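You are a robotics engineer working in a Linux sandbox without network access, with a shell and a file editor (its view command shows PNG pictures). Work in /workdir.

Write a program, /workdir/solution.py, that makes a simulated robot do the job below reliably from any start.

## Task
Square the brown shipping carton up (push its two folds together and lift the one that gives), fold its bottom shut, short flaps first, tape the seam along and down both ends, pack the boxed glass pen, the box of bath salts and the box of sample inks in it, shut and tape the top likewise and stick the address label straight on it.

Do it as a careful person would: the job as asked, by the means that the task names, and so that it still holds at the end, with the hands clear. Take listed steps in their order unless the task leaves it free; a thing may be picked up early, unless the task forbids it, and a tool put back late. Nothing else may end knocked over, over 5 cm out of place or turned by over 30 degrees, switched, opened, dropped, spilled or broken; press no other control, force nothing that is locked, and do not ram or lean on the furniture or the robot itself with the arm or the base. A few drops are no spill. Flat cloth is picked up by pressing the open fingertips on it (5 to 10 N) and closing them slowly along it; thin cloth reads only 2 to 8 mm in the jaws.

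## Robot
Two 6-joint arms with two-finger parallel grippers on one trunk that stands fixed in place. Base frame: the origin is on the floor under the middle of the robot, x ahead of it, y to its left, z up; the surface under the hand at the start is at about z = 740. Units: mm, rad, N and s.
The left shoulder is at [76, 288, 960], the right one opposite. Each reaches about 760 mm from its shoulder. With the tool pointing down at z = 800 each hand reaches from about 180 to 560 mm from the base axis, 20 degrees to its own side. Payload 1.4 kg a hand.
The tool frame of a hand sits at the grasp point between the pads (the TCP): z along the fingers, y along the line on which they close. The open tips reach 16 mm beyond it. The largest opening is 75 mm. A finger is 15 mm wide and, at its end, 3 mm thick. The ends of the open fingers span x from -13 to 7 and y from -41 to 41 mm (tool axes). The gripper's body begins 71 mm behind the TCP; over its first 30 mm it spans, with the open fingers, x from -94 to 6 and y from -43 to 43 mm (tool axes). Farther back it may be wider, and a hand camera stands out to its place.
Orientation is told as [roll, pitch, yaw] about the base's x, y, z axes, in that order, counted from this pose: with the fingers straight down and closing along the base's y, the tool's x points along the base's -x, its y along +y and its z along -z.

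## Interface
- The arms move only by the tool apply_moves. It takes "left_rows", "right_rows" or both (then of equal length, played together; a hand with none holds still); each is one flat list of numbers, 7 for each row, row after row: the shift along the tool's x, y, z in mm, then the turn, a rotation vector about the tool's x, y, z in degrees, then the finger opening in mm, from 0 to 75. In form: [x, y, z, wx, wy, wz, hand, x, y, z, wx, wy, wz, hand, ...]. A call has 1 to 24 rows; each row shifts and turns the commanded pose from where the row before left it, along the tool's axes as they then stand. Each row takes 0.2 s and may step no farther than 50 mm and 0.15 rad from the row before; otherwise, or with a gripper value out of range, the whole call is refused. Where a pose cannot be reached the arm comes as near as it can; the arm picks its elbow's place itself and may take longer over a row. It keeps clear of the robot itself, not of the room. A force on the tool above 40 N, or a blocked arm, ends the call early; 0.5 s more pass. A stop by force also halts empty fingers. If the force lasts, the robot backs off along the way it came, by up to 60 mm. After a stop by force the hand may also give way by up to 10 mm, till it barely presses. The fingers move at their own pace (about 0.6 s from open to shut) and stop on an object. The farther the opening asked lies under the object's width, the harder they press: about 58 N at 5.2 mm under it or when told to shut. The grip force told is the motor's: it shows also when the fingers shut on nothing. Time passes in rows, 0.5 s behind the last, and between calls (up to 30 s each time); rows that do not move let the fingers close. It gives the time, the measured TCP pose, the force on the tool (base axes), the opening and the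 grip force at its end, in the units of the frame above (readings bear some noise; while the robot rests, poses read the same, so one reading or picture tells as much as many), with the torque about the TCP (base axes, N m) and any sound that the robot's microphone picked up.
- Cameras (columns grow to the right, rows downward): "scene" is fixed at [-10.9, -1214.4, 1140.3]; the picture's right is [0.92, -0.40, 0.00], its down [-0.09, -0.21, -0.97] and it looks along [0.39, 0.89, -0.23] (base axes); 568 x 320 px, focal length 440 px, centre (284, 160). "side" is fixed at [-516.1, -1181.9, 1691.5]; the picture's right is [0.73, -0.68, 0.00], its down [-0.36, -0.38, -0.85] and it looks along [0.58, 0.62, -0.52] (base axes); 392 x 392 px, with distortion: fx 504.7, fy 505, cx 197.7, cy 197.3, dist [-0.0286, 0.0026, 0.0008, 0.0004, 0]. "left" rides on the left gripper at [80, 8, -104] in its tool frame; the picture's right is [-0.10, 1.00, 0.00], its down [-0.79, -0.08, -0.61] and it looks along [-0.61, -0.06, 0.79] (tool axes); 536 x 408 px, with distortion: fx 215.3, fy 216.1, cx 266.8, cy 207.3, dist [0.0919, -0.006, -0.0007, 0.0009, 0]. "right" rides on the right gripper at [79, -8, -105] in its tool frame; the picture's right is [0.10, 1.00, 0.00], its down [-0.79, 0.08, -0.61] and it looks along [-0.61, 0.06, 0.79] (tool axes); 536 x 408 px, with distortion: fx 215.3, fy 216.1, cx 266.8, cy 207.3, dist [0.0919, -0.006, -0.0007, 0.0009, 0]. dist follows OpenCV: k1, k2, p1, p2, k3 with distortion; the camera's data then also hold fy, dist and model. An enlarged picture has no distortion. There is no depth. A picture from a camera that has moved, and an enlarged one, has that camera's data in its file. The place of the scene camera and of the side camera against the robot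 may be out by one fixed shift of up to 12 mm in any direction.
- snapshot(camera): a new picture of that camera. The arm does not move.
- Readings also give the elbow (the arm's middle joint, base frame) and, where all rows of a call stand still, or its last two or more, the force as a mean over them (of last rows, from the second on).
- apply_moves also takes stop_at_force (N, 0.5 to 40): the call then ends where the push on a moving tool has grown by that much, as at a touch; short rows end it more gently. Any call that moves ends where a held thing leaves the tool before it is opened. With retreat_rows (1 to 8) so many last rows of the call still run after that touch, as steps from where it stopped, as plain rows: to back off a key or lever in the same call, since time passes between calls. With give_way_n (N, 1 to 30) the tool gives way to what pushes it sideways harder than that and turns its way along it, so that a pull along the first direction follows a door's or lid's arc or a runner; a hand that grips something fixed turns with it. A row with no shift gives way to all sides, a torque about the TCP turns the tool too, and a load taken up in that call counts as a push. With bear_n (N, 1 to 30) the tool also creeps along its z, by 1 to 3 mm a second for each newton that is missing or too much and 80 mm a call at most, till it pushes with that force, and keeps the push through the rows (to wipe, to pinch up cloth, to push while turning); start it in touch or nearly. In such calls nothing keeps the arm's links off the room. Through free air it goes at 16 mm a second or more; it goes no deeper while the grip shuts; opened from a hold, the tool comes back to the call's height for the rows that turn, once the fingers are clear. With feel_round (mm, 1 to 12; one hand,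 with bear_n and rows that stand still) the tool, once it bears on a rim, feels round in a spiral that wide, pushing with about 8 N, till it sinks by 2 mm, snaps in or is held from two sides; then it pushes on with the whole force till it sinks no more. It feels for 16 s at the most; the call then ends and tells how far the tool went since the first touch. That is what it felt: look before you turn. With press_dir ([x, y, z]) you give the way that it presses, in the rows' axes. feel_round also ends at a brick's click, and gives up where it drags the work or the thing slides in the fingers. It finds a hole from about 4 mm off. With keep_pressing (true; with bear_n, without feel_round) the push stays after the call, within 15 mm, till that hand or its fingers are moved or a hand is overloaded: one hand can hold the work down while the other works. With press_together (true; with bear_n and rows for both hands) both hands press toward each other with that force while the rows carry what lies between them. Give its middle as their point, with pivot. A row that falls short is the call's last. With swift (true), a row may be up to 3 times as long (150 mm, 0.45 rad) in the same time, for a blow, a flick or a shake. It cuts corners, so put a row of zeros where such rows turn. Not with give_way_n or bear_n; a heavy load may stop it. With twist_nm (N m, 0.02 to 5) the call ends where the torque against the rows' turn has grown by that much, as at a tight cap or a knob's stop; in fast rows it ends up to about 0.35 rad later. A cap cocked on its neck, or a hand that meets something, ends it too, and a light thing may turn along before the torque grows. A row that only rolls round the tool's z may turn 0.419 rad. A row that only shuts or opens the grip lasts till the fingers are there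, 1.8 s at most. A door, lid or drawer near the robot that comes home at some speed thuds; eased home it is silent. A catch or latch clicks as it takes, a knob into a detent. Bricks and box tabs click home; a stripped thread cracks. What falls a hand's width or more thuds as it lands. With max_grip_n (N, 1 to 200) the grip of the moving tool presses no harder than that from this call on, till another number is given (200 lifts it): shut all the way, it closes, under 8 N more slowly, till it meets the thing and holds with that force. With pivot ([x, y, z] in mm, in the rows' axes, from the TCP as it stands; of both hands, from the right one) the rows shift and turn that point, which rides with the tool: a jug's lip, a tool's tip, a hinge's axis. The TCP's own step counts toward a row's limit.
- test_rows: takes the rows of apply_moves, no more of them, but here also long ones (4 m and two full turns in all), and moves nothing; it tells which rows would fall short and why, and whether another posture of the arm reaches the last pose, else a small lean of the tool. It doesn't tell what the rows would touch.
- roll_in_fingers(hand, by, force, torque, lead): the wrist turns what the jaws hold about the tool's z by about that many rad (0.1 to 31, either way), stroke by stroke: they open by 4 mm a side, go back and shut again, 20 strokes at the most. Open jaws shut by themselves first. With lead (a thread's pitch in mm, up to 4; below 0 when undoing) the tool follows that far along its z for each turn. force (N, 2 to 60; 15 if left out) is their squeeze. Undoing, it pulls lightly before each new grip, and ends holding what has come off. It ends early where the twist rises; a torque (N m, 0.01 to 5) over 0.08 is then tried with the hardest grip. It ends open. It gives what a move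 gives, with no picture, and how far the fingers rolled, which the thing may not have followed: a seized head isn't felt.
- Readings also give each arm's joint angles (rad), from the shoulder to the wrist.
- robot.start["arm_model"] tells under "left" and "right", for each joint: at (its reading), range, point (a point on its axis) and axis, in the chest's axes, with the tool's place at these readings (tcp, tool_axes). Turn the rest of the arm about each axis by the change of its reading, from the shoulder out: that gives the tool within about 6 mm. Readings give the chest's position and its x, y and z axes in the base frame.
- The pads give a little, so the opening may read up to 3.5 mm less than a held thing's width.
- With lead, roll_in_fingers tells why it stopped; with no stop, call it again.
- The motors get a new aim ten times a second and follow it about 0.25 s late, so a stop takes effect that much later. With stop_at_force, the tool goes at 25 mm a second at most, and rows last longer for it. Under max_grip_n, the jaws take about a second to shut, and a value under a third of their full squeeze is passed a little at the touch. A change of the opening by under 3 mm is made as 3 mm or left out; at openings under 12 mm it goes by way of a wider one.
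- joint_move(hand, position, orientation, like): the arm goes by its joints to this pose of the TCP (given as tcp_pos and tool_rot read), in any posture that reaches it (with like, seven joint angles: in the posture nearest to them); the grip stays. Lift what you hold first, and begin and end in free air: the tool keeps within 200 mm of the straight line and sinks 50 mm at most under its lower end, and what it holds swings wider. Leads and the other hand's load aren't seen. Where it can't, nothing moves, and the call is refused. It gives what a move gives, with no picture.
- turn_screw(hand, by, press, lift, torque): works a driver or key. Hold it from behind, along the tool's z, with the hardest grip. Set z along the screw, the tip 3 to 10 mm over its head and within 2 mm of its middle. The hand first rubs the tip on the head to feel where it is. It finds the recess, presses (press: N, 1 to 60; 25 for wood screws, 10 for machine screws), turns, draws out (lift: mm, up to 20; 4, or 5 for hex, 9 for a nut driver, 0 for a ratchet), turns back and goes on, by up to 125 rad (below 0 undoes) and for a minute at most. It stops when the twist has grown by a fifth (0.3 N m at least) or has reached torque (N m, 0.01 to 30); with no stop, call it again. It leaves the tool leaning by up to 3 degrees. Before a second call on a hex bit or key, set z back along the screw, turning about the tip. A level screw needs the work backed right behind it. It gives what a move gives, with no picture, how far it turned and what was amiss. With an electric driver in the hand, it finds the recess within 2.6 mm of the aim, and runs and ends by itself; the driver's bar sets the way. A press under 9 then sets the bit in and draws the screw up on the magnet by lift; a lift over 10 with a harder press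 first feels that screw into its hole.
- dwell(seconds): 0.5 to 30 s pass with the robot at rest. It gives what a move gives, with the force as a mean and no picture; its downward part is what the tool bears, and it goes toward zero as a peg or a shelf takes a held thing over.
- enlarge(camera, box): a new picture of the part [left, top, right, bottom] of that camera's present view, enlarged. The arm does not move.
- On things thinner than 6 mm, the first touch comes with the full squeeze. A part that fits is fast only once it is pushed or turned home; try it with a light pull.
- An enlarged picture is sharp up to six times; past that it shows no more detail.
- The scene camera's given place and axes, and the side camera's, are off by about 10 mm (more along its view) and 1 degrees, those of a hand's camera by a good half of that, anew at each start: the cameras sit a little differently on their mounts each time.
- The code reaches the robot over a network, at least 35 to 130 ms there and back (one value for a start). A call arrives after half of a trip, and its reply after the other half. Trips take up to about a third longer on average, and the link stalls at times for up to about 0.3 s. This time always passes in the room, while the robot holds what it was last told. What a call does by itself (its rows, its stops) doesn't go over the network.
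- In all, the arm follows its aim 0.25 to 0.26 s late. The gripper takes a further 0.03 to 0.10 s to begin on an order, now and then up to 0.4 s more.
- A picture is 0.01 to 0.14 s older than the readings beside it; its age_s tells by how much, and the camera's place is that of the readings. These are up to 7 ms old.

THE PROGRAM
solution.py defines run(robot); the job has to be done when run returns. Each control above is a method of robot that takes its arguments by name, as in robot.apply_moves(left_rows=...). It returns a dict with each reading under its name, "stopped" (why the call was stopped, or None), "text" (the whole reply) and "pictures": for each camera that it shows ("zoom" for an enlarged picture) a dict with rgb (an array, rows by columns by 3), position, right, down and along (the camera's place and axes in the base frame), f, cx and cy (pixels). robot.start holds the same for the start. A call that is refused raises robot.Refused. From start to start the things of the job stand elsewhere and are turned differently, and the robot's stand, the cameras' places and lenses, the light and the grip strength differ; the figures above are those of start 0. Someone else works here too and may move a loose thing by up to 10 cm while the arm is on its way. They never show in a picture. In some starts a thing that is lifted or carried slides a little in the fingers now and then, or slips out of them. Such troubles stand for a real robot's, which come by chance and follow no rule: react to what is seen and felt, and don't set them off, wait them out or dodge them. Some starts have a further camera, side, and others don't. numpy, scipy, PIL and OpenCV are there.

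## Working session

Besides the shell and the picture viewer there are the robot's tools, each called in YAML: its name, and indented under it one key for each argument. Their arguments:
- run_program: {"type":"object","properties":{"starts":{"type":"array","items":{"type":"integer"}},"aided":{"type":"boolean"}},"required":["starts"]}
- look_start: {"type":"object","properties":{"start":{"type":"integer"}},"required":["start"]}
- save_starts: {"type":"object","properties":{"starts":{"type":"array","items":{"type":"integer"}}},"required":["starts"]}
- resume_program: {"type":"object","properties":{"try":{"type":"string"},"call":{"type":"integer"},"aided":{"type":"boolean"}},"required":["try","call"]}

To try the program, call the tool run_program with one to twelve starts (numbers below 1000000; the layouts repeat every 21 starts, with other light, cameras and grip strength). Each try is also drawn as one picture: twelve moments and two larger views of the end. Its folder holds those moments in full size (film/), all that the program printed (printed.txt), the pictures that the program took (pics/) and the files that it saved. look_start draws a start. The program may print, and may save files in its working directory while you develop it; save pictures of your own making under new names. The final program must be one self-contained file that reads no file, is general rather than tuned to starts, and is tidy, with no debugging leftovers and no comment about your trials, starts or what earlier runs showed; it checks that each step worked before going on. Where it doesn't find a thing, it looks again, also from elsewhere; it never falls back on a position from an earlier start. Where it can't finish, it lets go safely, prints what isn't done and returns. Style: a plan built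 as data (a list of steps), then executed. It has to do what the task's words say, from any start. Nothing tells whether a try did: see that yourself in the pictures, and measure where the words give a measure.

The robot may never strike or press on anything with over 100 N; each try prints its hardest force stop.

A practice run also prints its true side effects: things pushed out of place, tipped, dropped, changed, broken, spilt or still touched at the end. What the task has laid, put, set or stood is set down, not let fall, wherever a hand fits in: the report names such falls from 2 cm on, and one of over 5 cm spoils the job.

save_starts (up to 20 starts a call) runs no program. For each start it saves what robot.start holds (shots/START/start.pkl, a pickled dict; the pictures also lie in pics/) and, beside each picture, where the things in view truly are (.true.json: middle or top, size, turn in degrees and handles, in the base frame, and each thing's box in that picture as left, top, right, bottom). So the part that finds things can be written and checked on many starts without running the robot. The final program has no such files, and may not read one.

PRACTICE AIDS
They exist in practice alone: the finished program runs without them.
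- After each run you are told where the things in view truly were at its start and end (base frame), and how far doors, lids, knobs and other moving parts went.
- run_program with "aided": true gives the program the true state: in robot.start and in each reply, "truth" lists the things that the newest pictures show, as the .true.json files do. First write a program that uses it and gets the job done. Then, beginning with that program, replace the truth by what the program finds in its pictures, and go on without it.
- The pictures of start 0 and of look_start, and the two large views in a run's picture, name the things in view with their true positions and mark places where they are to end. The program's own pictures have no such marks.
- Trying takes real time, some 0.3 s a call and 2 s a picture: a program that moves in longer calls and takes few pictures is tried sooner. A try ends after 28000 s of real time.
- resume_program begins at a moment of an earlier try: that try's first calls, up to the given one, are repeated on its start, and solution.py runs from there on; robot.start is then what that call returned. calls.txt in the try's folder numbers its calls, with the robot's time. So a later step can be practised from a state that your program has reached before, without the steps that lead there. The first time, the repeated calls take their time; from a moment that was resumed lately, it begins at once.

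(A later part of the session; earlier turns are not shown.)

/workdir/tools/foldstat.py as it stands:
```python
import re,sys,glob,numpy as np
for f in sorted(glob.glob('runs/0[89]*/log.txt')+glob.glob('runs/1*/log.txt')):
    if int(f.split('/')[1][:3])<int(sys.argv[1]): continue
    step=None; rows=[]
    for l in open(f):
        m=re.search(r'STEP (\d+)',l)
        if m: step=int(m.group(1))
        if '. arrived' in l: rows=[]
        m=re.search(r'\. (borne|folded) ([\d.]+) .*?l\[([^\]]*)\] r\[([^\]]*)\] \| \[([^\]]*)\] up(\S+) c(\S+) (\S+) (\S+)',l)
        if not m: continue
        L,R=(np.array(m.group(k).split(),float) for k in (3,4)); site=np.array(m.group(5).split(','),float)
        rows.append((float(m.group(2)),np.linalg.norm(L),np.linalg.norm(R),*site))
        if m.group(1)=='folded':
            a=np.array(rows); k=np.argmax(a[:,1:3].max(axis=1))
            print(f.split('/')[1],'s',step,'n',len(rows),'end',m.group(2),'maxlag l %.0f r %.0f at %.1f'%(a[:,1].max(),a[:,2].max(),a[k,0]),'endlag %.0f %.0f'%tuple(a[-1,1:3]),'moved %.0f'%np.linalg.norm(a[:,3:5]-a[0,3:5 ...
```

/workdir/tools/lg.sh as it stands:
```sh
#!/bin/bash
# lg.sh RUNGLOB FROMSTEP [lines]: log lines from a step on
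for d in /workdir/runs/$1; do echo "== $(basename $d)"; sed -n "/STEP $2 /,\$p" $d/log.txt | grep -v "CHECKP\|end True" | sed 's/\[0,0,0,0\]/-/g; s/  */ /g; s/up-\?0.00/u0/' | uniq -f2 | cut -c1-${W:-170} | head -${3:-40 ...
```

run_program:
  starts: [126,128,131,141,143,145]
  aided: true

```text
start 126: the program ran to its end; ended at 1583 s after 924 calls; force stops 0; side effects: none; picture: runs/103_start126/film.png
truly, at the start (base frame, mm): brown shipping carton middle [401.0, -168.0, 742.0], turned -86.0 degrees; boxed glass pen middle [242.0, 63.0, 756.0], turned -83.0 degrees; brown shipping carton inside top [352.0, -172.0, 818.0], turned -86.0 degrees; box of bath salts middle [381.0, 147.0, 760.0], turned -46.0 degrees; box of sample inks middle [416.0, 22.0, 762.0], turned 27.0 degrees; address label middle [534.0, 62.0, 815.0], turned -78.0 degrees; brown shipping carton back bottom flap middle [319.0, -325.0, 751.0], turned to 0.0 degrees (shut 90.0, open 0.0); brown shipping carton front bottom flap middle [308.0, -175.0, 742.0], turned to 0.0 degrees (shut 90.0, open 0.0); brown shipping carton left bottom flap middle [308.0, -135.0, 748.0], turned to 0.0 degrees (shut 90.0, open 0.0); brown shipping carton back wall middle [413.0, -317.0, 751.0], turned to 178.0 degrees (shut 90.0, open 0.0); brown shipping carton right bottom flap middle [326.0, -364.0, 744.0], turned to -0.0 degrees (shut 90.0, open 0.0); brown shipping carton left wall middle [398.0, -128.0, 748.0], turned to 2.0 degrees (shut 90.0, open 0.0); brown shipping carton right wall middle [416.0, -357.0, 744.0], turned to 2.0 degrees (shut 90.0, open 0.0); brown shipping carton back top flap middle [506.0, -310.0, 751.0], turned to 0.0 degrees (shut 90.0, open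 0.0); brown shipping carton front top flap middle [495.0, -161.0, 742.0], turned to 0.0 degrees (shut 90.0, open 0.0); brown shipping carton left top flap middle [488.0, -121.0, 748.0], turned to 0.0 degrees (shut 90.0, open 0.0)
truly, at the end (base frame, mm): brown shipping carton middle [458.0, -136.0, 797.0], turned -59.0 degrees; boxed glass pen middle [432.0, -151.0, 764.0], turned -61.0 degrees; brown shipping carton inside top [393.0, -176.0, 748.0], turned -59.0 degrees; box of bath salts middle [376.0, -187.0, 767.0], turned 121.0 degrees; box of sample inks middle [376.0, -186.0, 810.0], turned -150.0 degrees; address label middle [363.0, -189.0, 855.0], turned -149.0 degrees; brown shipping carton back top flap middle [358.0, -195.0, 853.0], turned to 90.2 degrees (shut 90.0, open 0.0); brown shipping carton right top flap middle [433.0, -242.0, 849.0], turned to 89.9 degrees (shut 90.0, open 0.0); brown shipping carton back wall middle [326.0, -215.0, 797.0], turned to 89.2 degrees (shut 90.0, open 0.0); brown shipping carton right wall middle [453.0, -275.0, 797.0], turned to 90.8 degrees (shut 90.0, open 0.0); brown shipping carton front top flap middle [425.0, -156.0, 853.0], turned to 90.2 degrees (shut 90.0, open 0.0); brown shipping carton left top flap middle [350.0, -109.0, 849.0], turned to 89.9 degrees (shut 90.0, open 0.0); brown shipping carton back bottom flap middle [358.0, -195.0, 742.0], turned to 90.0 degrees (shut 90.0, open 0.0); brown shipping carton right bottom flap middle [433.0, -242.0, 745.0], turned to 89.7 degrees (shut 90.0, open 0.0); red tape gun middle [398.0, -632.0, 769.0], turned 6.0 degrees; brown shipping carton left wall middle [331.0, -76.0, 797.0], turned to 90.8 degrees (shut 90.0, open 0.0)
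truly, parts that move: brown shipping carton back bottom flap turns from 90 (shut) to 0 (open) degrees: 0 at the start, 0 to 90.3 on the way, 90 at the end; brown shipping carton front bottom flap turns from 90 (shut) to 0 (open) degrees: 0 at the start, 0 to 90.3 on the way, 90 at the end; brown shipping carton left bottom flap turns from 90 (shut) to 0 (open) degrees: 0 at the start, 0 to 145.3 on the way, 89.7 at the end; brown shipping carton back wall turns from 90 (shut) to 0 (open) degrees: 178 at the start, 45 to 178 on the way, 89.2 at the end; brown shipping carton right bottom flap turns from 90 (shut) to 0 (open) degrees: -0 at the start, -0 to 142.8 on the way, 89.7 at the end; brown shipping carton left wall turns from 90 (shut) to 0 (open) degrees: 2 at the start, 2 to 135 on the way, 90.8 at the end; brown shipping carton right wall turns from 90 (shut) to 0 (open) degrees: 2 at the start, 2 to 135 on the way, 90.8 at the end; brown shipping carton back top flap turns from 90 (shut) to 0 (open) degrees: 0 at the start, 0 to 90.3 on the way, 90.2 at the end
Done.

start 128: the program ran to its end; ended at 1656 s after 989 calls; force stops 0; side effects: none; picture: runs/103_start128/film.png
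truly, at the start (base frame, mm): brown shipping carton middle [435.0, -143.0, 742.0], turned -102.0 degrees; boxed glass pen middle [244.0, 52.0, 756.0], turned -89.0 degrees; brown shipping carton inside top [387.0, -132.0, 818.0], turned -102.0 degrees; box of bath salts middle [368.0, 184.0, 760.0], turned 29.0 degrees; box of sample inks middle [393.0, 74.0, 762.0], turned -153.0 degrees; address label middle [499.0, 69.0, 815.0], turned -99.0 degrees; brown shipping carton front bottom flap middle [344.0, -123.0, 742.0], turned to 0.0 degrees (shut 90.0, open 0.0); brown shipping carton left bottom flap middle [356.0, -84.0, 748.0], turned to 0.0 degrees (shut 90.0, open 0.0); brown shipping carton back bottom flap middle [311.0, -269.0, 751.0], turned to 0.0 degrees (shut 90.0, open 0.0); brown shipping carton left wall middle [444.0, -104.0, 748.0], turned to 2.0 degrees (shut 90.0, open 0.0); label feeder middle [524.0, 65.0, 777.0], turned -99.0 degrees; brown shipping carton back wall middle [403.0, -289.0, 751.0], turned to 178.0 degrees (shut 90.0, open 0.0); brown shipping carton right bottom flap middle [306.0, -309.0, 744.0], turned to -0.0 degrees (shut 90.0, open 0.0); brown shipping carton right wall middle [394.0, -329.0, 744.0], turned to 2.0 degrees (shut 90.0, open 0.0); brown shipping carton left top flap middle [532.0, -123.0, 748.0], turned to 0.0 degrees (shut 90.0, open 0.0); brown shipping carton front top flap middle [527.0, -163.0, 742.0], turned to 0.0 degrees (shut 90.0, open 0.0)
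truly, at the end (base frame, mm): brown shipping carton middle [491.0, -115.0, 797.0], turned -50.0 degrees; boxed glass pen middle [466.0, -131.0, 764.0], turned 131.0 degrees; brown shipping carton inside top [432.0, -164.0, 748.0], turned -50.0 degrees; box of bath salts middle [420.0, -172.0, 767.0], turned 130.0 degrees; box of sample inks middle [417.0, -175.0, 810.0], turned -140.0 degrees; address label middle [404.0, -176.0, 855.0], turned -142.0 degrees; brown shipping carton back top flap middle [401.0, -187.0, 853.0], turned to 90.2 degrees (shut 90.0, open 0.0); brown shipping carton back wall middle [371.0, -211.0, 797.0], turned to 89.5 degrees (shut 90.0, open 0.0); brown shipping carton right top flap middle [482.0, -223.0, 849.0], turned to 89.9 degrees (shut 90.0, open 0.0); brown shipping carton right wall middle [506.0, -253.0, 797.0], turned to 90.5 degrees (shut 90.0, open 0.0); brown shipping carton left top flap middle [381.0, -103.0, 849.0], turned to 90.0 degrees (shut 90.0, open 0.0); brown shipping carton front top flap middle [462.0, -139.0, 853.0], turned to 90.2 degrees (shut 90.0, open 0.0); red tape gun middle [412.0, -600.0, 769.0], turned -1.0 degrees; brown shipping carton back bottom flap middle [401.0, -187.0, 742.0], turned to 90.0 degrees (shut 90.0, open 0.0); brown shipping carton right bottom flap middle [482.0, -223.0, 745.0], turned to 89.7 degrees (shut 90.0, open 0.0); brown shipping carton left wall middle [357.0, -73.0, 797.0], turned to 90.5 degrees (shut 90.0, open 0.0)
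truly, parts that move: brown shipping carton front bottom flap turns from 90 (shut) to 0 (open) degrees: 0 at the start, 0 to 90.3 on the way, 90 at the end; brown shipping carton left bottom flap turns from 90 (shut) to 0 (open) degrees: 0 at the start, 0 to 146.2 on the way, 89.7 at the end; brown shipping carton back bottom flap turns from 90 (shut) to 0 (open) degrees: 0 at the start, 0 to 90 on the way, 90 at the end; brown shipping carton left wall turns from 90 (shut) to 0 (open) degrees: 2 at the start, 2 to 135 on the way, 90.5 at the end; brown shipping carton back wall turns from 90 (shut) to 0 (open) degrees: 178 at the start, 45 to 178 on the way, 89.5 at the end; brown shipping carton right bottom flap turns from 90 (shut) to 0 (open) degrees: -0 at the start, -0 to 148.2 on the way, 89.7 at the end; brown shipping carton right wall turns from 90 (shut) to 0 (open) degrees: 2 at the start, 2 to 135 on the way, 90.5 at the end; brown shipping carton left top flap turns from 90 (shut) to 0 (open) degrees: 0 at the start, 0 to 148.1 on the way, 90 at the end
tape the top: the hand has missed the tape gun
Done.

start 131: the program ran to its end; ended at 1661 s after 1004 calls; force stops 0; side effects: none; picture: runs/103_start131/film.png
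truly, at the start (base frame, mm): brown shipping carton middle [441.0, -193.0, 742.0], turned -90.0 degrees; boxed glass pen middle [455.0, 187.0, 756.0], turned 81.0 degrees; brown shipping carton inside top [391.0, -193.0, 818.0], turned -90.0 degrees; box of bath salts middle [607.0, 89.0, 760.0], turned 140.0 degrees; box of sample inks middle [484.0, -17.0, 762.0], turned 144.0 degrees; address label middle [646.0, -72.0, 815.0], turned -80.0 degrees; brown shipping carton front bottom flap middle [347.0, -193.0, 742.0], turned to 0.0 degrees (shut 90.0, open 0.0); brown shipping carton left bottom flap middle [351.0, -153.0, 748.0], turned to 0.0 degrees (shut 90.0, open 0.0); brown shipping carton back bottom flap middle [346.0, -343.0, 751.0], turned to 0.0 degrees (shut 90.0, open 0.0); brown shipping carton left wall middle [441.0, -153.0, 748.0], turned to 2.0 degrees (shut 90.0, open 0.0); brown shipping carton right bottom flap middle [350.0, -383.0, 744.0], turned to -0.0 degrees (shut 90.0, open 0.0); brown shipping carton back wall middle [440.0, -343.0, 751.0], turned to 178.0 degrees (shut 90.0, open 0.0); brown shipping carton right wall middle [440.0, -383.0, 744.0], turned to 2.0 degrees (shut 90.0, open 0.0); brown shipping carton front top flap middle [534.0, -194.0, 742.0], turned to 0.0 degrees (shut 90.0, open 0.0); brown shipping carton left top flap middle [531.0, -153.0, 748.0], turned to 0.0 degrees (shut 90.0, open 0.0); brown shipping carton back top flap middle [534.0, -343.0, 751.0], turned to 0.0 degrees (shut 90.0, open 0.0)
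truly, at the end (base frame, mm): brown shipping carton middle [463.0, -135.0, 797.0], turned -47.0 degrees; boxed glass pen middle [445.0, -158.0, 764.0], turned -45.0 degrees; brown shipping carton inside top [407.0, -188.0, 748.0], turned -47.0 degrees; box of bath salts middle [396.0, -205.0, 767.0], turned 133.0 degrees; box of sample inks middle [395.0, -203.0, 810.0], turned -138.0 degrees; address label middle [386.0, -208.0, 855.0], turned -136.0 degrees; brown shipping carton back top flap middle [383.0, -219.0, 853.0], turned to 90.1 degrees (shut 90.0, open 0.0); brown shipping carton back wall middle [355.0, -245.0, 797.0], turned to 92.6 degrees (shut 90.0, open 0.0); brown shipping carton right top flap middle [462.0, -249.0, 849.0], turned to 90.0 degrees (shut 90.0, open 0.0); brown shipping carton left top flap middle [357.0, -131.0, 849.0], turned to 89.9 degrees (shut 90.0, open 0.0); brown shipping carton front top flap middle [435.0, -161.0, 853.0], turned to 90.2 degrees (shut 90.0, open 0.0); brown shipping carton right wall middle [489.0, -276.0, 797.0], turned to 87.4 degrees (shut 90.0, open 0.0); brown shipping carton back bottom flap middle [383.0, -219.0, 742.0], turned to 90.0 degrees (shut 90.0, open 0.0); brown shipping carton left wall middle [330.0, -105.0, 797.0], turned to 87.4 degrees (shut 90.0, open 0.0); brown shipping carton left bottom flap middle [357.0, -131.0, 745.0], turned to 89.7 degrees (shut 90.0, open 0.0); brown shipping carton front bottom flap middle [435.0, -161.0, 742.0], turned to 90.0 degrees (shut 90.0, open 0.0)
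truly, parts that move: brown shipping carton front bottom flap turns from 90 (shut) to 0 (open) degrees: 0 at the start, 0 to 90.3 on the way, 90 at the end; brown shipping carton left bottom flap turns from 90 (shut) to 0 (open) degrees: 0 at the start, 0 to 142.9 on the way, 89.7 at the end; brown shipping carton back bottom flap turns from 90 (shut) to 0 (open) degrees: 0 at the start, 0 to 90.3 on the way, 90 at the end; brown shipping carton left wall turns from 90 (shut) to 0 (open) degrees: 2 at the start, 2 to 135 on the way, 87.4 at the end; brown shipping carton right bottom flap turns from 90 (shut) to 0 (open) degrees: -0 at the start, -0 to 149.5 on the way, 89.7 at the end; brown shipping carton back wall turns from 90 (shut) to 0 (open) degrees: 178 at the start, 45 to 178 on the way, 92.6 at the end; brown shipping carton right wall turns from 90 (shut) to 0 (open) degrees: 2 at the start, 2 to 135 on the way, 87.4 at the end; brown shipping carton front top flap turns from 90 (shut) to 0 (open) degrees: 0 at the start, -1.5 to 90.3 on the way, 90.2 at the end
pack the inks: a hand has lost what it held
Done.

start 141: the program ran to its end; ended at 1818 s after 1065 calls; force stops 0; side effects: none; picture: runs/103_start141/film.png
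truly, at the start (base frame, mm): boxed glass pen middle [266.0, 76.0, 756.0], turned 81.0 degrees; brown shipping carton inside top [258.0, -253.0, 818.0], turned -77.0 degrees; box of bath salts middle [388.0, 132.0, 760.0], turned -91.0 degrees; box of sample inks middle [385.0, -26.0, 762.0], turned -3.0 degrees; address label middle [492.0, 17.0, 815.0], turned -91.0 degrees; brown shipping carton left wall middle [297.0, -203.0, 748.0], turned to 2.0 degrees (shut 90.0, open 0.0); brown shipping carton left bottom flap middle [210.0, -224.0, 748.0], turned to 0.0 degrees (shut 90.0, open 0.0); brown shipping carton front bottom flap middle [215.0, -264.0, 742.0], turned to 0.0 degrees (shut 90.0, open 0.0); brown shipping carton left top flap middle [385.0, -182.0, 748.0], turned to 0.0 degrees (shut 90.0, open 0.0); brown shipping carton front top flap middle [398.0, -220.0, 742.0], turned to 0.0 degrees (shut 90.0, open 0.0); brown shipping carton back wall middle [342.0, -388.0, 751.0], turned to 178.0 degrees (shut 90.0, open 0.0); brown shipping carton back bottom flap middle [250.0, -409.0, 751.0], turned to 0.0 degrees (shut 90.0, open 0.0); brown shipping carton back top flap middle [433.0, -366.0, 751.0], turned to 0.0 degrees (shut 90.0, open 0.0); brown shipping carton right wall middle [351.0, -427.0, 744.0], turned to 2.0 degrees (shut 90.0, open 0.0); brown shipping carton right bottom flap middle [263.0, -448.0, 744.0], turned to -0.0 degrees (shut 90.0, open 0.0); brown shipping carton right top flap middle [438.0, -406.0, 744.0], turned to -0.0 degrees (shut 90.0, open 0.0)
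truly, at the end (base frame, mm): brown shipping carton middle [467.0, -148.0, 797.0], turned -50.0 degrees; boxed glass pen middle [445.0, -166.0, 764.0], turned -49.0 degrees; brown shipping carton inside top [408.0, -197.0, 748.0], turned -50.0 degrees; box of bath salts middle [397.0, -212.0, 767.0], turned -51.0 degrees; box of sample inks middle [395.0, -212.0, 810.0], turned -141.0 degrees; address label middle [383.0, -217.0, 855.0], turned -141.0 degrees; brown shipping carton back top flap middle [380.0, -225.0, 853.0], turned to 90.2 degrees (shut 90.0, open 0.0); brown shipping carton back wall middle [351.0, -249.0, 797.0], turned to 91.5 degrees (shut 90.0, open 0.0); brown shipping carton right top flap middle [458.0, -260.0, 849.0], turned to 89.9 degrees (shut 90.0, open 0.0); brown shipping carton left top flap middle [359.0, -137.0, 849.0], turned to 89.9 degrees (shut 90.0, open 0.0); brown shipping carton right wall middle [483.0, -289.0, 797.0], turned to 88.5 degrees (shut 90.0, open 0.0); brown shipping carton front top flap middle [437.0, -172.0, 853.0], turned to 90.2 degrees (shut 90.0, open 0.0); brown shipping carton back bottom flap middle [380.0, -225.0, 742.0], turned to 90.0 degrees (shut 90.0, open 0.0); brown shipping carton right bottom flap middle [458.0, -260.0, 745.0], turned to 89.7 degrees (shut 90.0, open 0.0); brown shipping carton left wall middle [334.0, -109.0, 797.0], turned to 88.5 degrees (shut 90.0, open 0.0); brown shipping carton left bottom flap middle [359.0, -137.0, 745.0], turned to 89.7 degrees (shut 90.0, open 0.0)
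truly, parts that move: brown shipping carton left wall turns from 90 (shut) to 0 (open) degrees: 2 at the start, 2 to 135 on the way, 88.5 at the end; brown shipping carton left bottom flap turns from 90 (shut) to 0 (open) degrees: 0 at the start, 0 to 150.8 on the way, 89.7 at the end; brown shipping carton front bottom flap turns from 90 (shut) to 0 (open) degrees: 0 at the start, -1.6 to 90.4 on the way, 90 at the end; brown shipping carton left top flap turns from 90 (shut) to 0 (open) degrees: 0 at the start, 0 to 145 on the way, 89.9 at the end; brown shipping carton front top flap turns from 90 (shut) to 0 (open) degrees: 0 at the start, -2.5 to 90.3 on the way, 90.2 at the end; brown shipping carton back wall turns from 90 (shut) to 0 (open) degrees: 178 at the start, 45 to 178 on the way, 91.5 at the end; brown shipping carton back bottom flap turns from 90 (shut) to 0 (open) degrees: 0 at the start, -1.7 to 90.3 on the way, 90 at the end; brown shipping carton back top flap turns from 90 (shut) to 0 (open) degrees: 0 at the start, -0.3 to 90.3 on the way, 90.2 at the end
fold the short flaps of the bottom: the left arm finds no free way
fold the short flaps of the bottom: the left arm finds no free way
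fold the short flaps of the bottom: the left arm finds no free way
Done.

start 143: the program ran to its end; ended at 1987 s after 1150 calls; force stops 0; side effects: none; picture: runs/103_start143/film.png
truly, at the start (base frame, mm): brown shipping carton middle [412.0, -225.0, 742.0], turned -85.0 degrees; boxed glass pen middle [305.0, 75.0, 756.0], turned -91.0 degrees; brown shipping carton inside top [362.0, -229.0, 818.0], turned -85.0 degrees; box of bath salts middle [408.0, 25.0, 760.0], turned -70.0 degrees; box of sample inks middle [555.0, 118.0, 762.0], turned -104.0 degrees; address label middle [586.0, -68.0, 815.0], turned -67.0 degrees; brown shipping carton left bottom flap middle [319.0, -193.0, 748.0], turned to 0.0 degrees (shut 90.0, open 0.0); brown shipping carton front bottom flap middle [318.0, -233.0, 742.0], turned to 0.0 degrees (shut 90.0, open 0.0); brown shipping carton left wall middle [408.0, -185.0, 748.0], turned to 2.0 degrees (shut 90.0, open 0.0); brown shipping carton back bottom flap middle [331.0, -383.0, 751.0], turned to 0.0 degrees (shut 90.0, open 0.0); brown shipping carton back wall middle [425.0, -374.0, 751.0], turned to 178.0 degrees (shut 90.0, open 0.0); brown shipping carton left top flap middle [498.0, -177.0, 748.0], turned to 0.0 degrees (shut 90.0, open 0.0); brown shipping carton front top flap middle [505.0, -217.0, 742.0], turned to 0.0 degrees (shut 90.0, open 0.0); brown shipping carton right bottom flap middle [339.0, -422.0, 744.0], turned to -0.0 degrees (shut 90.0, open 0.0); brown shipping carton right wall middle [428.0, -415.0, 744.0], turned to 2.0 degrees (shut 90.0, open 0.0); brown shipping carton back top flap middle [518.0, -366.0, 751.0], turned to 0.0 degrees (shut 90.0, open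 0.0)
truly, at the end (base frame, mm): brown shipping carton middle [408.0, -190.0, 797.0], turned -51.0 degrees; boxed glass pen middle [384.0, -209.0, 764.0], turned -51.0 degrees; brown shipping carton inside top [349.0, -239.0, 748.0], turned -51.0 degrees; box of bath salts middle [338.0, -252.0, 767.0], turned 129.0 degrees; box of sample inks middle [335.0, -253.0, 810.0], turned -141.0 degrees; address label middle [328.0, -256.0, 855.0], turned -139.0 degrees; brown shipping carton back top flap middle [319.0, -263.0, 853.0], turned to 90.3 degrees (shut 90.0, open 0.0); brown shipping carton right top flap middle [399.0, -300.0, 849.0], turned to 90.2 degrees (shut 90.0, open 0.0); brown shipping carton back wall middle [289.0, -287.0, 797.0], turned to 90.0 degrees (shut 90.0, open 0.0); brown shipping carton front top flap middle [379.0, -214.0, 853.0], turned to 90.2 degrees (shut 90.0, open 0.0); brown shipping carton right wall middle [423.0, -329.0, 797.0], turned to 90.0 degrees (shut 90.0, open 0.0); brown shipping carton left top flap middle [299.0, -178.0, 849.0], turned to 90.0 degrees (shut 90.0, open 0.0); brown shipping carton back bottom flap middle [319.0, -263.0, 742.0], turned to 90.0 degrees (shut 90.0, open 0.0); brown shipping carton right bottom flap middle [399.0, -300.0, 745.0], turned to 89.7 degrees (shut 90.0, open 0.0); brown shipping carton left wall middle [275.0, -148.0, 797.0], turned to 90.0 degrees (shut 90.0, open 0.0); brown shipping carton front bottom flap middle [379.0, -214.0, 742.0], turned to 90.0 degrees (shut 90.0, open 0.0)
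truly, parts that move: brown shipping carton left bottom flap turns from 90 (shut) to 0 (open) degrees: 0 at the start, 0 to 148.5 on the way, 89.7 at the end; brown shipping carton front bottom flap turns from 90 (shut) to 0 (open) degrees: 0 at the start, 0 to 90.3 on the way, 90 at the end; brown shipping carton left wall turns from 90 (shut) to 0 (open) degrees: 2 at the start, 2 to 135 on the way, 90 at the end; brown shipping carton back bottom flap turns from 90 (shut) to 0 (open) degrees: 0 at the start, 0 to 90.2 on the way, 90 at the end; brown shipping carton back wall turns from 90 (shut) to 0 (open) degrees: 178 at the start, 45 to 178 on the way, 90 at the end; brown shipping carton left top flap turns from 90 (shut) to 0 (open) degrees: 0 at the start, 0 to 144.8 on the way, 90 at the end; brown shipping carton front top flap turns from 90 (shut) to 0 (open) degrees: 0 at the start, -0.2 to 90.3 on the way, 90.2 at the end; brown shipping carton right bottom flap turns from 90 (shut) to 0 (open) degrees: -0 at the start, -0 to 149.2 on the way, 89.7 at the end
tape the top: the gun cannot be drawn over the carton
Done.

start 145: the program ran to its end; ended at 1871 s after 1084 calls; force stops 0; side effects: none; picture: runs/103_start145/film.png
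truly, at the start (base frame, mm): brown shipping carton middle [402.0, -219.0, 742.0], turned -105.0 degrees; boxed glass pen middle [249.0, 150.0, 756.0], turned -78.0 degrees; brown shipping carton inside top [354.0, -206.0, 818.0], turned -105.0 degrees; box of bath salts middle [404.0, 171.0, 760.0], turned 9.0 degrees; box of sample inks middle [353.0, -24.0, 762.0], turned -8.0 degrees; address label middle [500.0, 20.0, 815.0], turned -90.0 degrees; brown shipping carton left bottom flap middle [326.0, -157.0, 748.0], turned to 0.0 degrees (shut 90.0, open 0.0); brown shipping carton front bottom flap middle [311.0, -194.0, 742.0], turned to 0.0 degrees (shut 90.0, open 0.0); brown shipping carton left wall middle [412.0, -180.0, 748.0], turned to 2.0 degrees (shut 90.0, open 0.0); brown shipping carton back bottom flap middle [271.0, -339.0, 751.0], turned to 0.0 degrees (shut 90.0, open 0.0); brown shipping carton back wall middle [362.0, -364.0, 751.0], turned to 178.0 degrees (shut 90.0, open 0.0); brown shipping carton left top flap middle [499.0, -204.0, 748.0], turned to 0.0 degrees (shut 90.0, open 0.0); brown shipping carton front top flap middle [492.0, -244.0, 742.0], turned to 0.0 degrees (shut 90.0, open 0.0); brown shipping carton right bottom flap middle [264.0, -378.0, 744.0], turned to -0.0 degrees (shut 90.0, open 0.0); brown shipping carton right wall middle [351.0, -403.0, 744.0], turned to 2.0 degrees (shut 90.0, open 0.0); brown shipping carton back top flap middle [452.0, -389.0, 751.0], turned to 0.0 degrees (shut 90.0, open 0.0)
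truly, at the end (base frame, mm): brown shipping carton middle [486.0, -123.0, 797.0], turned -50.0 degrees; boxed glass pen middle [460.0, -142.0, 764.0], turned 130.0 degrees; brown shipping carton inside top [427.0, -173.0, 748.0], turned -50.0 degrees; box of bath salts middle [413.0, -183.0, 767.0], turned 130.0 degrees; box of sample inks middle [411.0, -183.0, 810.0], turned 40.0 degrees; address label middle [402.0, -187.0, 855.0], turned -140.0 degrees; brown shipping carton back top flap middle [397.0, -196.0, 853.0], turned to 90.3 degrees (shut 90.0, open 0.0); brown shipping carton back wall middle [367.0, -221.0, 797.0], turned to 89.4 degrees (shut 90.0, open 0.0); brown shipping carton right top flap middle [478.0, -232.0, 849.0], turned to 90.0 degrees (shut 90.0, open 0.0); brown shipping carton left top flap middle [376.0, -112.0, 848.0], turned to 91.2 degrees (shut 90.0, open 0.0); brown shipping carton right wall middle [502.0, -262.0, 797.0], turned to 90.6 degrees (shut 90.0, open 0.0); brown shipping carton front top flap middle [457.0, -148.0, 853.0], turned to 90.3 degrees (shut 90.0, open 0.0); brown shipping carton back bottom flap middle [397.0, -196.0, 742.0], turned to 90.0 degrees (shut 90.0, open 0.0); red tape gun middle [384.0, -639.0, 769.0], turned 10.0 degrees; brown shipping carton left wall middle [352.0, -83.0, 797.0], turned to 90.6 degrees (shut 90.0, open 0.0); brown shipping carton left bottom flap middle [376.0, -112.0, 745.0], turned to 89.7 degrees (shut 90.0, open 0.0)
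truly, parts that move: brown shipping carton left bottom flap turns from 90 (shut) to 0 (open) degrees: 0 at the start, 0 to 147.3 on the way, 89.7 at the end; brown shipping carton front bottom flap turns from 90 (shut) to 0 (open) degrees: 0 at the start, 0 to 90.3 on the way, 90 at the end; brown shipping carton left wall turns from 90 (shut) to 0 (open) degrees: 2 at the start, 2 to 135 on the way, 90.6 at the end; brown shipping carton back bottom flap turns from 90 (shut) to 0 (open) degrees: 0 at the start, 0 to 90.3 on the way, 90 at the end; brown shipping carton back wall turns from 90 (shut) to 0 (open) degrees: 178 at the start, 45 to 178 on the way, 89.4 at the end; brown shipping carton left top flap turns from 90 (shut) to 0 (open) degrees: 0 at the start, 0 to 150.8 on the way, 91.2 at the end; brown shipping carton front top flap turns from 90 (shut) to 0 (open) degrees: 0 at the start, -0.4 to 90.4 on the way, 90.3 at the end; brown shipping carton right bottom flap turns from 90 (shut) to 0 (open) degrees: -0 at the start, -0 to 148.3 on the way, 89.7 at the end
pack the bath salts: the bath salts no longer lies as the grasp needs it
Done.
```

```bash
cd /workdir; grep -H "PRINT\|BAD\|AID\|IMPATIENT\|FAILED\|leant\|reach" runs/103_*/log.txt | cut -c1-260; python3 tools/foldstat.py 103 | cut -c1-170
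```

```text
runs/103_start126/log.txt:924 1583s PRINT Done.
runs/103_start128/log.txt:99 216s   relook 1 pen [239.  275.6] -91 err [ 4.  -9.1  0.2] 0.9 tilt 0 BAD
runs/103_start128/log.txt:493 896s   relook 1 pen [239.5 275. ] -91 err [ 4.6 -8.6  0.4] 0.8 tilt 0 BAD
runs/103_start128/log.txt:509 916s   relook 1 pen [294.6  22.8] -150 err [10.4 -0.1  1.5] 0.2 tilt 0 BAD
runs/103_start128/log.txt:794 1353s PRINT tape the top: the hand has missed the tape gun @ tape>take
runs/103_start128/log.txt:989 1656s PRINT Done.
runs/103_start131/log.txt:54 113s   search inks [489.3  -9. ] 144 err [  0.  -11.1  -5. ] 0.4 tilt 0 BAD
runs/103_start131/log.txt:99 200s   relook 1 bath salts [504.7 299. ] -89 err [-4.3 -8.4 -3.6] 0.1 tilt 0 BAD
runs/103_start131/log.txt:605 1052s PRINT pack the inks: a hand has lost what it held @ pack>move_goods>move>take>straight>play
runs/103_start131/log.txt:1004 1661s PRINT Done.
runs/103_start141/log.txt:237 456s PRINT fold the short flaps of the bottom: the left arm finds no free way @ fold_short_flaps>fold>arrange>bring_nearer>push>work_along>go_to>gather>travel
runs/103_start141/log.txt:249 485s PRINT fold the short flaps of the bottom: the left arm finds no free way @ fold_short_flaps>fold>arrange>bring_nearer>push>work_along>go_to>gather>travel
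runs/103_start141/log.txt:261 509s PRINT fold the short flaps of the bottom: the left arm finds no free way @ fold_short_flaps>fold>arrange>bring_nearer>push>work_along>go_to>gather>travel
runs/103_start141/log.txt:335 633s   true [381.5, -197.6, 41.2] up-1.00 c90.7 [-1,80,1,91] [1,0,0,0] BAD
runs/103_start141/log.txt:352 665s   true [416.8, -169.7, 39.9] up-1.00 c89.3 [0,80,1,91] [1,0,0,0] BAD
runs/103_start141/log.txt:1065 1818s PRINT Done.
runs/103_start143/log.txt:912 1580s PRINT tape the top: the gun cannot be drawn over the carton @ tape>first
runs/103_start143/log.txt:1150 1987s PRINT Done.
runs/103_start145/log.txt:662 1210s PRINT pack the bath salts: the bath salts no longer lies as the grasp needs it @ pack>take>hover>first
runs/103_start145/log.txt:1065 1848s   relook 1 tape gun [ 302.3 -732. ] 14 err [ 8.7 -3.5 -0.2] 1.0 tilt 0 BAD
runs/103_start145/log.txt:1084 1870s PRINT Done.
103_start126 s 10 n 25 end 9.0 maxlag l 7 r 3 at 6.8 endlag 3 0 moved 0 [0,143,0,145] [0,0,0,1]
103_start126 s 11 n 35 end 13.0 maxlag l 6 r 9 at 1.3 endlag 2 5 moved 7 [90,90,87,90] [1,0,2,1]
103_start126 s 17 n 28 end 9.0 maxlag l 10 r 6 at 6.8 endlag 5 4 moved 0 [90,90,90,90] [1,143,1,140]
103_start126 s 18 n 34 end 12.0 maxlag l 9 r 8 at 8.4 endlag 5 6 moved 0 [90,90,90,90] [90,90,90,90]
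103_start128 s 10 n 26 end 9.0 maxlag l 10 r 9 at 7.2 endlag 1 4 moved 2 [0,148,0,146] [0,0,1,0]
103_start128 s 11 n 35 end 12.0 maxlag l 25 r 8 at 12.0 endlag 25 4 moved 6 [90,90,67,90] [6,0,-4,0]
103_start128 s 11 n 29 end 8.0 maxlag l 9 r 3 at 6.7 endlag 5 3 moved 2 [90,90,88,90] [0,0,1,0]
103_start128 s 17 n 26 end 9.0 maxlag l 8 r 6 at 6.8 endlag 5 3 moved 1 [90,90,90,90] [-1,148,0,148]
103_start128 s 18 n 37 end 13.0 maxlag l 9 r 6 at 9.9 endlag 8 3 moved 0 [90,90,90,90] [84,90,90,90]
103_start131 s 10 n 27 end 9.0 maxlag l 9 r 6 at 8.6 endlag 4 3 moved 0 [0,150,0,143] [0,0,1,0]
103_start131 s 11 n 34 end 13.0 maxlag l 7 r 7 at 0.9 endlag 1 3 moved 9 [90,90,87,90] [0,0,1,0]
103_start131 s 17 n 27 end 9.0 maxlag l 8 r 5 at 6.3 endlag 3 4 moved 0 [90,90,90,90] [-2,148,0,146]
103_start131 s 18 n 37 end 13.0 maxlag l 8 r 7 at 5.8 endlag 3 5 moved 1 [90,90,90,90] [85,90,90,90]
103_start141 s 10 n 26 end 9.0 maxlag l 5 r 7 at 6.8 endlag 4 4 moved 10 [-2,134,1,151] [2,0,0,0]
103_start141 s 11 n 46 end 12.0 maxlag l 13 r 19 at 4.0 endlag 12 3 moved 10 [90,90,90,91] [6,0,0,0]
103_start141 s 17 n 27 end 9.0 maxlag l 11 r 5 at 6.8 endlag 2 1 moved 0 [90,90,90,90] [1,146,1,145]
103_start141 s 18 n 36 end 12.0 maxlag l 9 r 8 at 9.8 endlag 3 6 moved 3 [90,90,90,90] [90,90,90,90]
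103_start143 s 10 n 27 end 9.0 maxlag l 7 r 6 at 6.3 endlag 4 2 moved 1 [0,149,0,148] [0,0,0,0]
103_start143 s 11 n 33 end 12.0 maxlag l 9 r 8 at 11.6 endlag 5 5 moved 4 [90,90,87,90] [2,0,0,0]
103_start143 s 17 n 26 end 9.0 maxlag l 9 r 6 at 6.8 endlag 2 4 moved 0 [90,90,90,90] [1,149,0,145]
103_start143 s 18 n 37 end 13.0 maxlag l 11 r 8 at 9.4 endlag 3 6 moved 3 [90,90,90,90] [88,90,90,90]
103_start145 s 10 n 25 end 9.0 maxlag l 8 r 5 at 6.3 endlag 4 3 moved 1 [0,148,0,147] [0,0,0,0]
103_start145 s 11 n 35 end 13.0 maxlag l 9 r 5 at 10.3 endlag 4 3 moved 3 [90,90,89,90] [1,0,0,0]
103_start145 s 17 n 27 end 9.0 maxlag l 11 r 6 at 6.8 endlag 4 4 moved 0 [90,90,90,90] [0,144,-1,151]
103_start145 s 18 n 40 end 13.0 maxlag l 13 r 7 at 9.4 endlag 4 5 moved 1 [90,90,90,90] [90,91,90,91]
```

```bash
cd /workdir && W=200 tools/lg.sh 103_start141 10 90 | grep -v "borne" | head -50
```

```text
== 103_start141
235 449s STEP 10 fold the short flaps of the bottom
237 456s PRINT fold the short flaps of the bottom: the left arm finds no free way @ fold_short_flaps>fold>arrange>bring_nearer>push>work_along>go_to>gather>travel
247 476s seen [383.2, -199.3, -4.5] up-1.00 c95.7 [1,3,4,0] [-1,-1,0,0] cpu1
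247 476s true [381.1, -196.5, -4.0] up-1.00 c97.0 - [0,0,1,0] 
249 485s PRINT fold the short flaps of the bottom: the left arm finds no free way @ fold_short_flaps>fold>arrange>bring_nearer>push>work_along>go_to>gather>travel
259 502s seen [383.9, -198.7, -4.0] up-1.00 c96.1 [1,2,4,1] [0,-1,0,0] cpu1
259 502s true [381.1, -196.5, -4.0] up-1.00 c97.0 - [0,0,1,0] 
261 509s PRINT fold the short flaps of the bottom: the left arm finds no free way @ fold_short_flaps>fold>arrange>bring_nearer>push>work_along>go_to>gather>travel
271 527s seen [383.4, -198.1, -4.3] up-1.00 c96.3 [1,3,4,2] [0,0,1,-1] cpu1
271 527s true [381.1, -196.5, -4.0] up-1.00 c97.0 - [0,0,1,0] 
276 546s . arrived l[-0.1 -0.6 -0.6] r[ 0.1 -0.2 -0.6] | [381.1, -196.4, -4.0] up-1.00 c97.0 - [0,0,1,0]
305 585s . folded 9.0 l[ 0. -3.1 -2. ] r[ 1.9 -1.9 2.3] | [380.3, -206.9, -4.7] up-1.00 c87.0 [-2,134,1,151] [2,0,0,0]
315 598s seen [382.5, -205.3, -5.0] up-1.00 c86.1 [-2,91,5,90] [0,1,0,1] cpu1
315 598s true [380.2, -205.3, -4.8] up-1.00 c87.4 [-2,91,1,93] [1,0,0,0] 
315 598s STEP 11 fold the long flaps of the bottom
321 614s . arrived l[-0.3 -0.8 1.8] r[-1.6 0.4 -1.6] | [380.2, -205.3, -4.8] up-1.00 c87.4 [-2,91,1,93] [1,0,0,0]
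330 624s . pushed l[-0.3 -0.3 -2.6] r[-0.9 -0.6 -0.5] | [381.5, -197.8, 41.1] up-1.00 c90.7 [-1,80,1,91] [1,0,0,0]
335 633s seen [383.4, -197.2, 39.9] up-1.00 c91.6 [3,91,-1,90] [1,1,1,2] cpu1
335 633s true [381.5, -197.6, 41.2] up-1.00 c90.7 [-1,80,1,91] [1,0,0,0] BAD
342 650s . arrived l[ 0.2 -0.2 2. ] r[-0.3 1. 0.1] | [381.5, -197.8, 41.1] up-1.00 c90.7 [-1,80,1,91] [1,0,0,0]
347 655s . pushed l[ 0.4 -1.1 1.4] r[-0.9 2.1 1. ] | [416.8, -169.9, 39.9] up-1.00 c89.4 [0,80,1,91] [1,0,0,0]
352 665s seen [421.3, -170.9, 39.5] up-1.00 c88.7 [2,91,2,90] [0,1,2,0] cpu1
352 665s true [416.8, -169.7, 39.9] up-1.00 c89.3 [0,80,1,91] [1,0,0,0] BAD
356 680s . arrived l[ 1.3 -0.1 -4.4] r[-0.1 -0.3 -0.2] | [416.8, -169.6, 39.9] up-1.00 c89.3 [0,80,1,91] [1,0,0,0]
```

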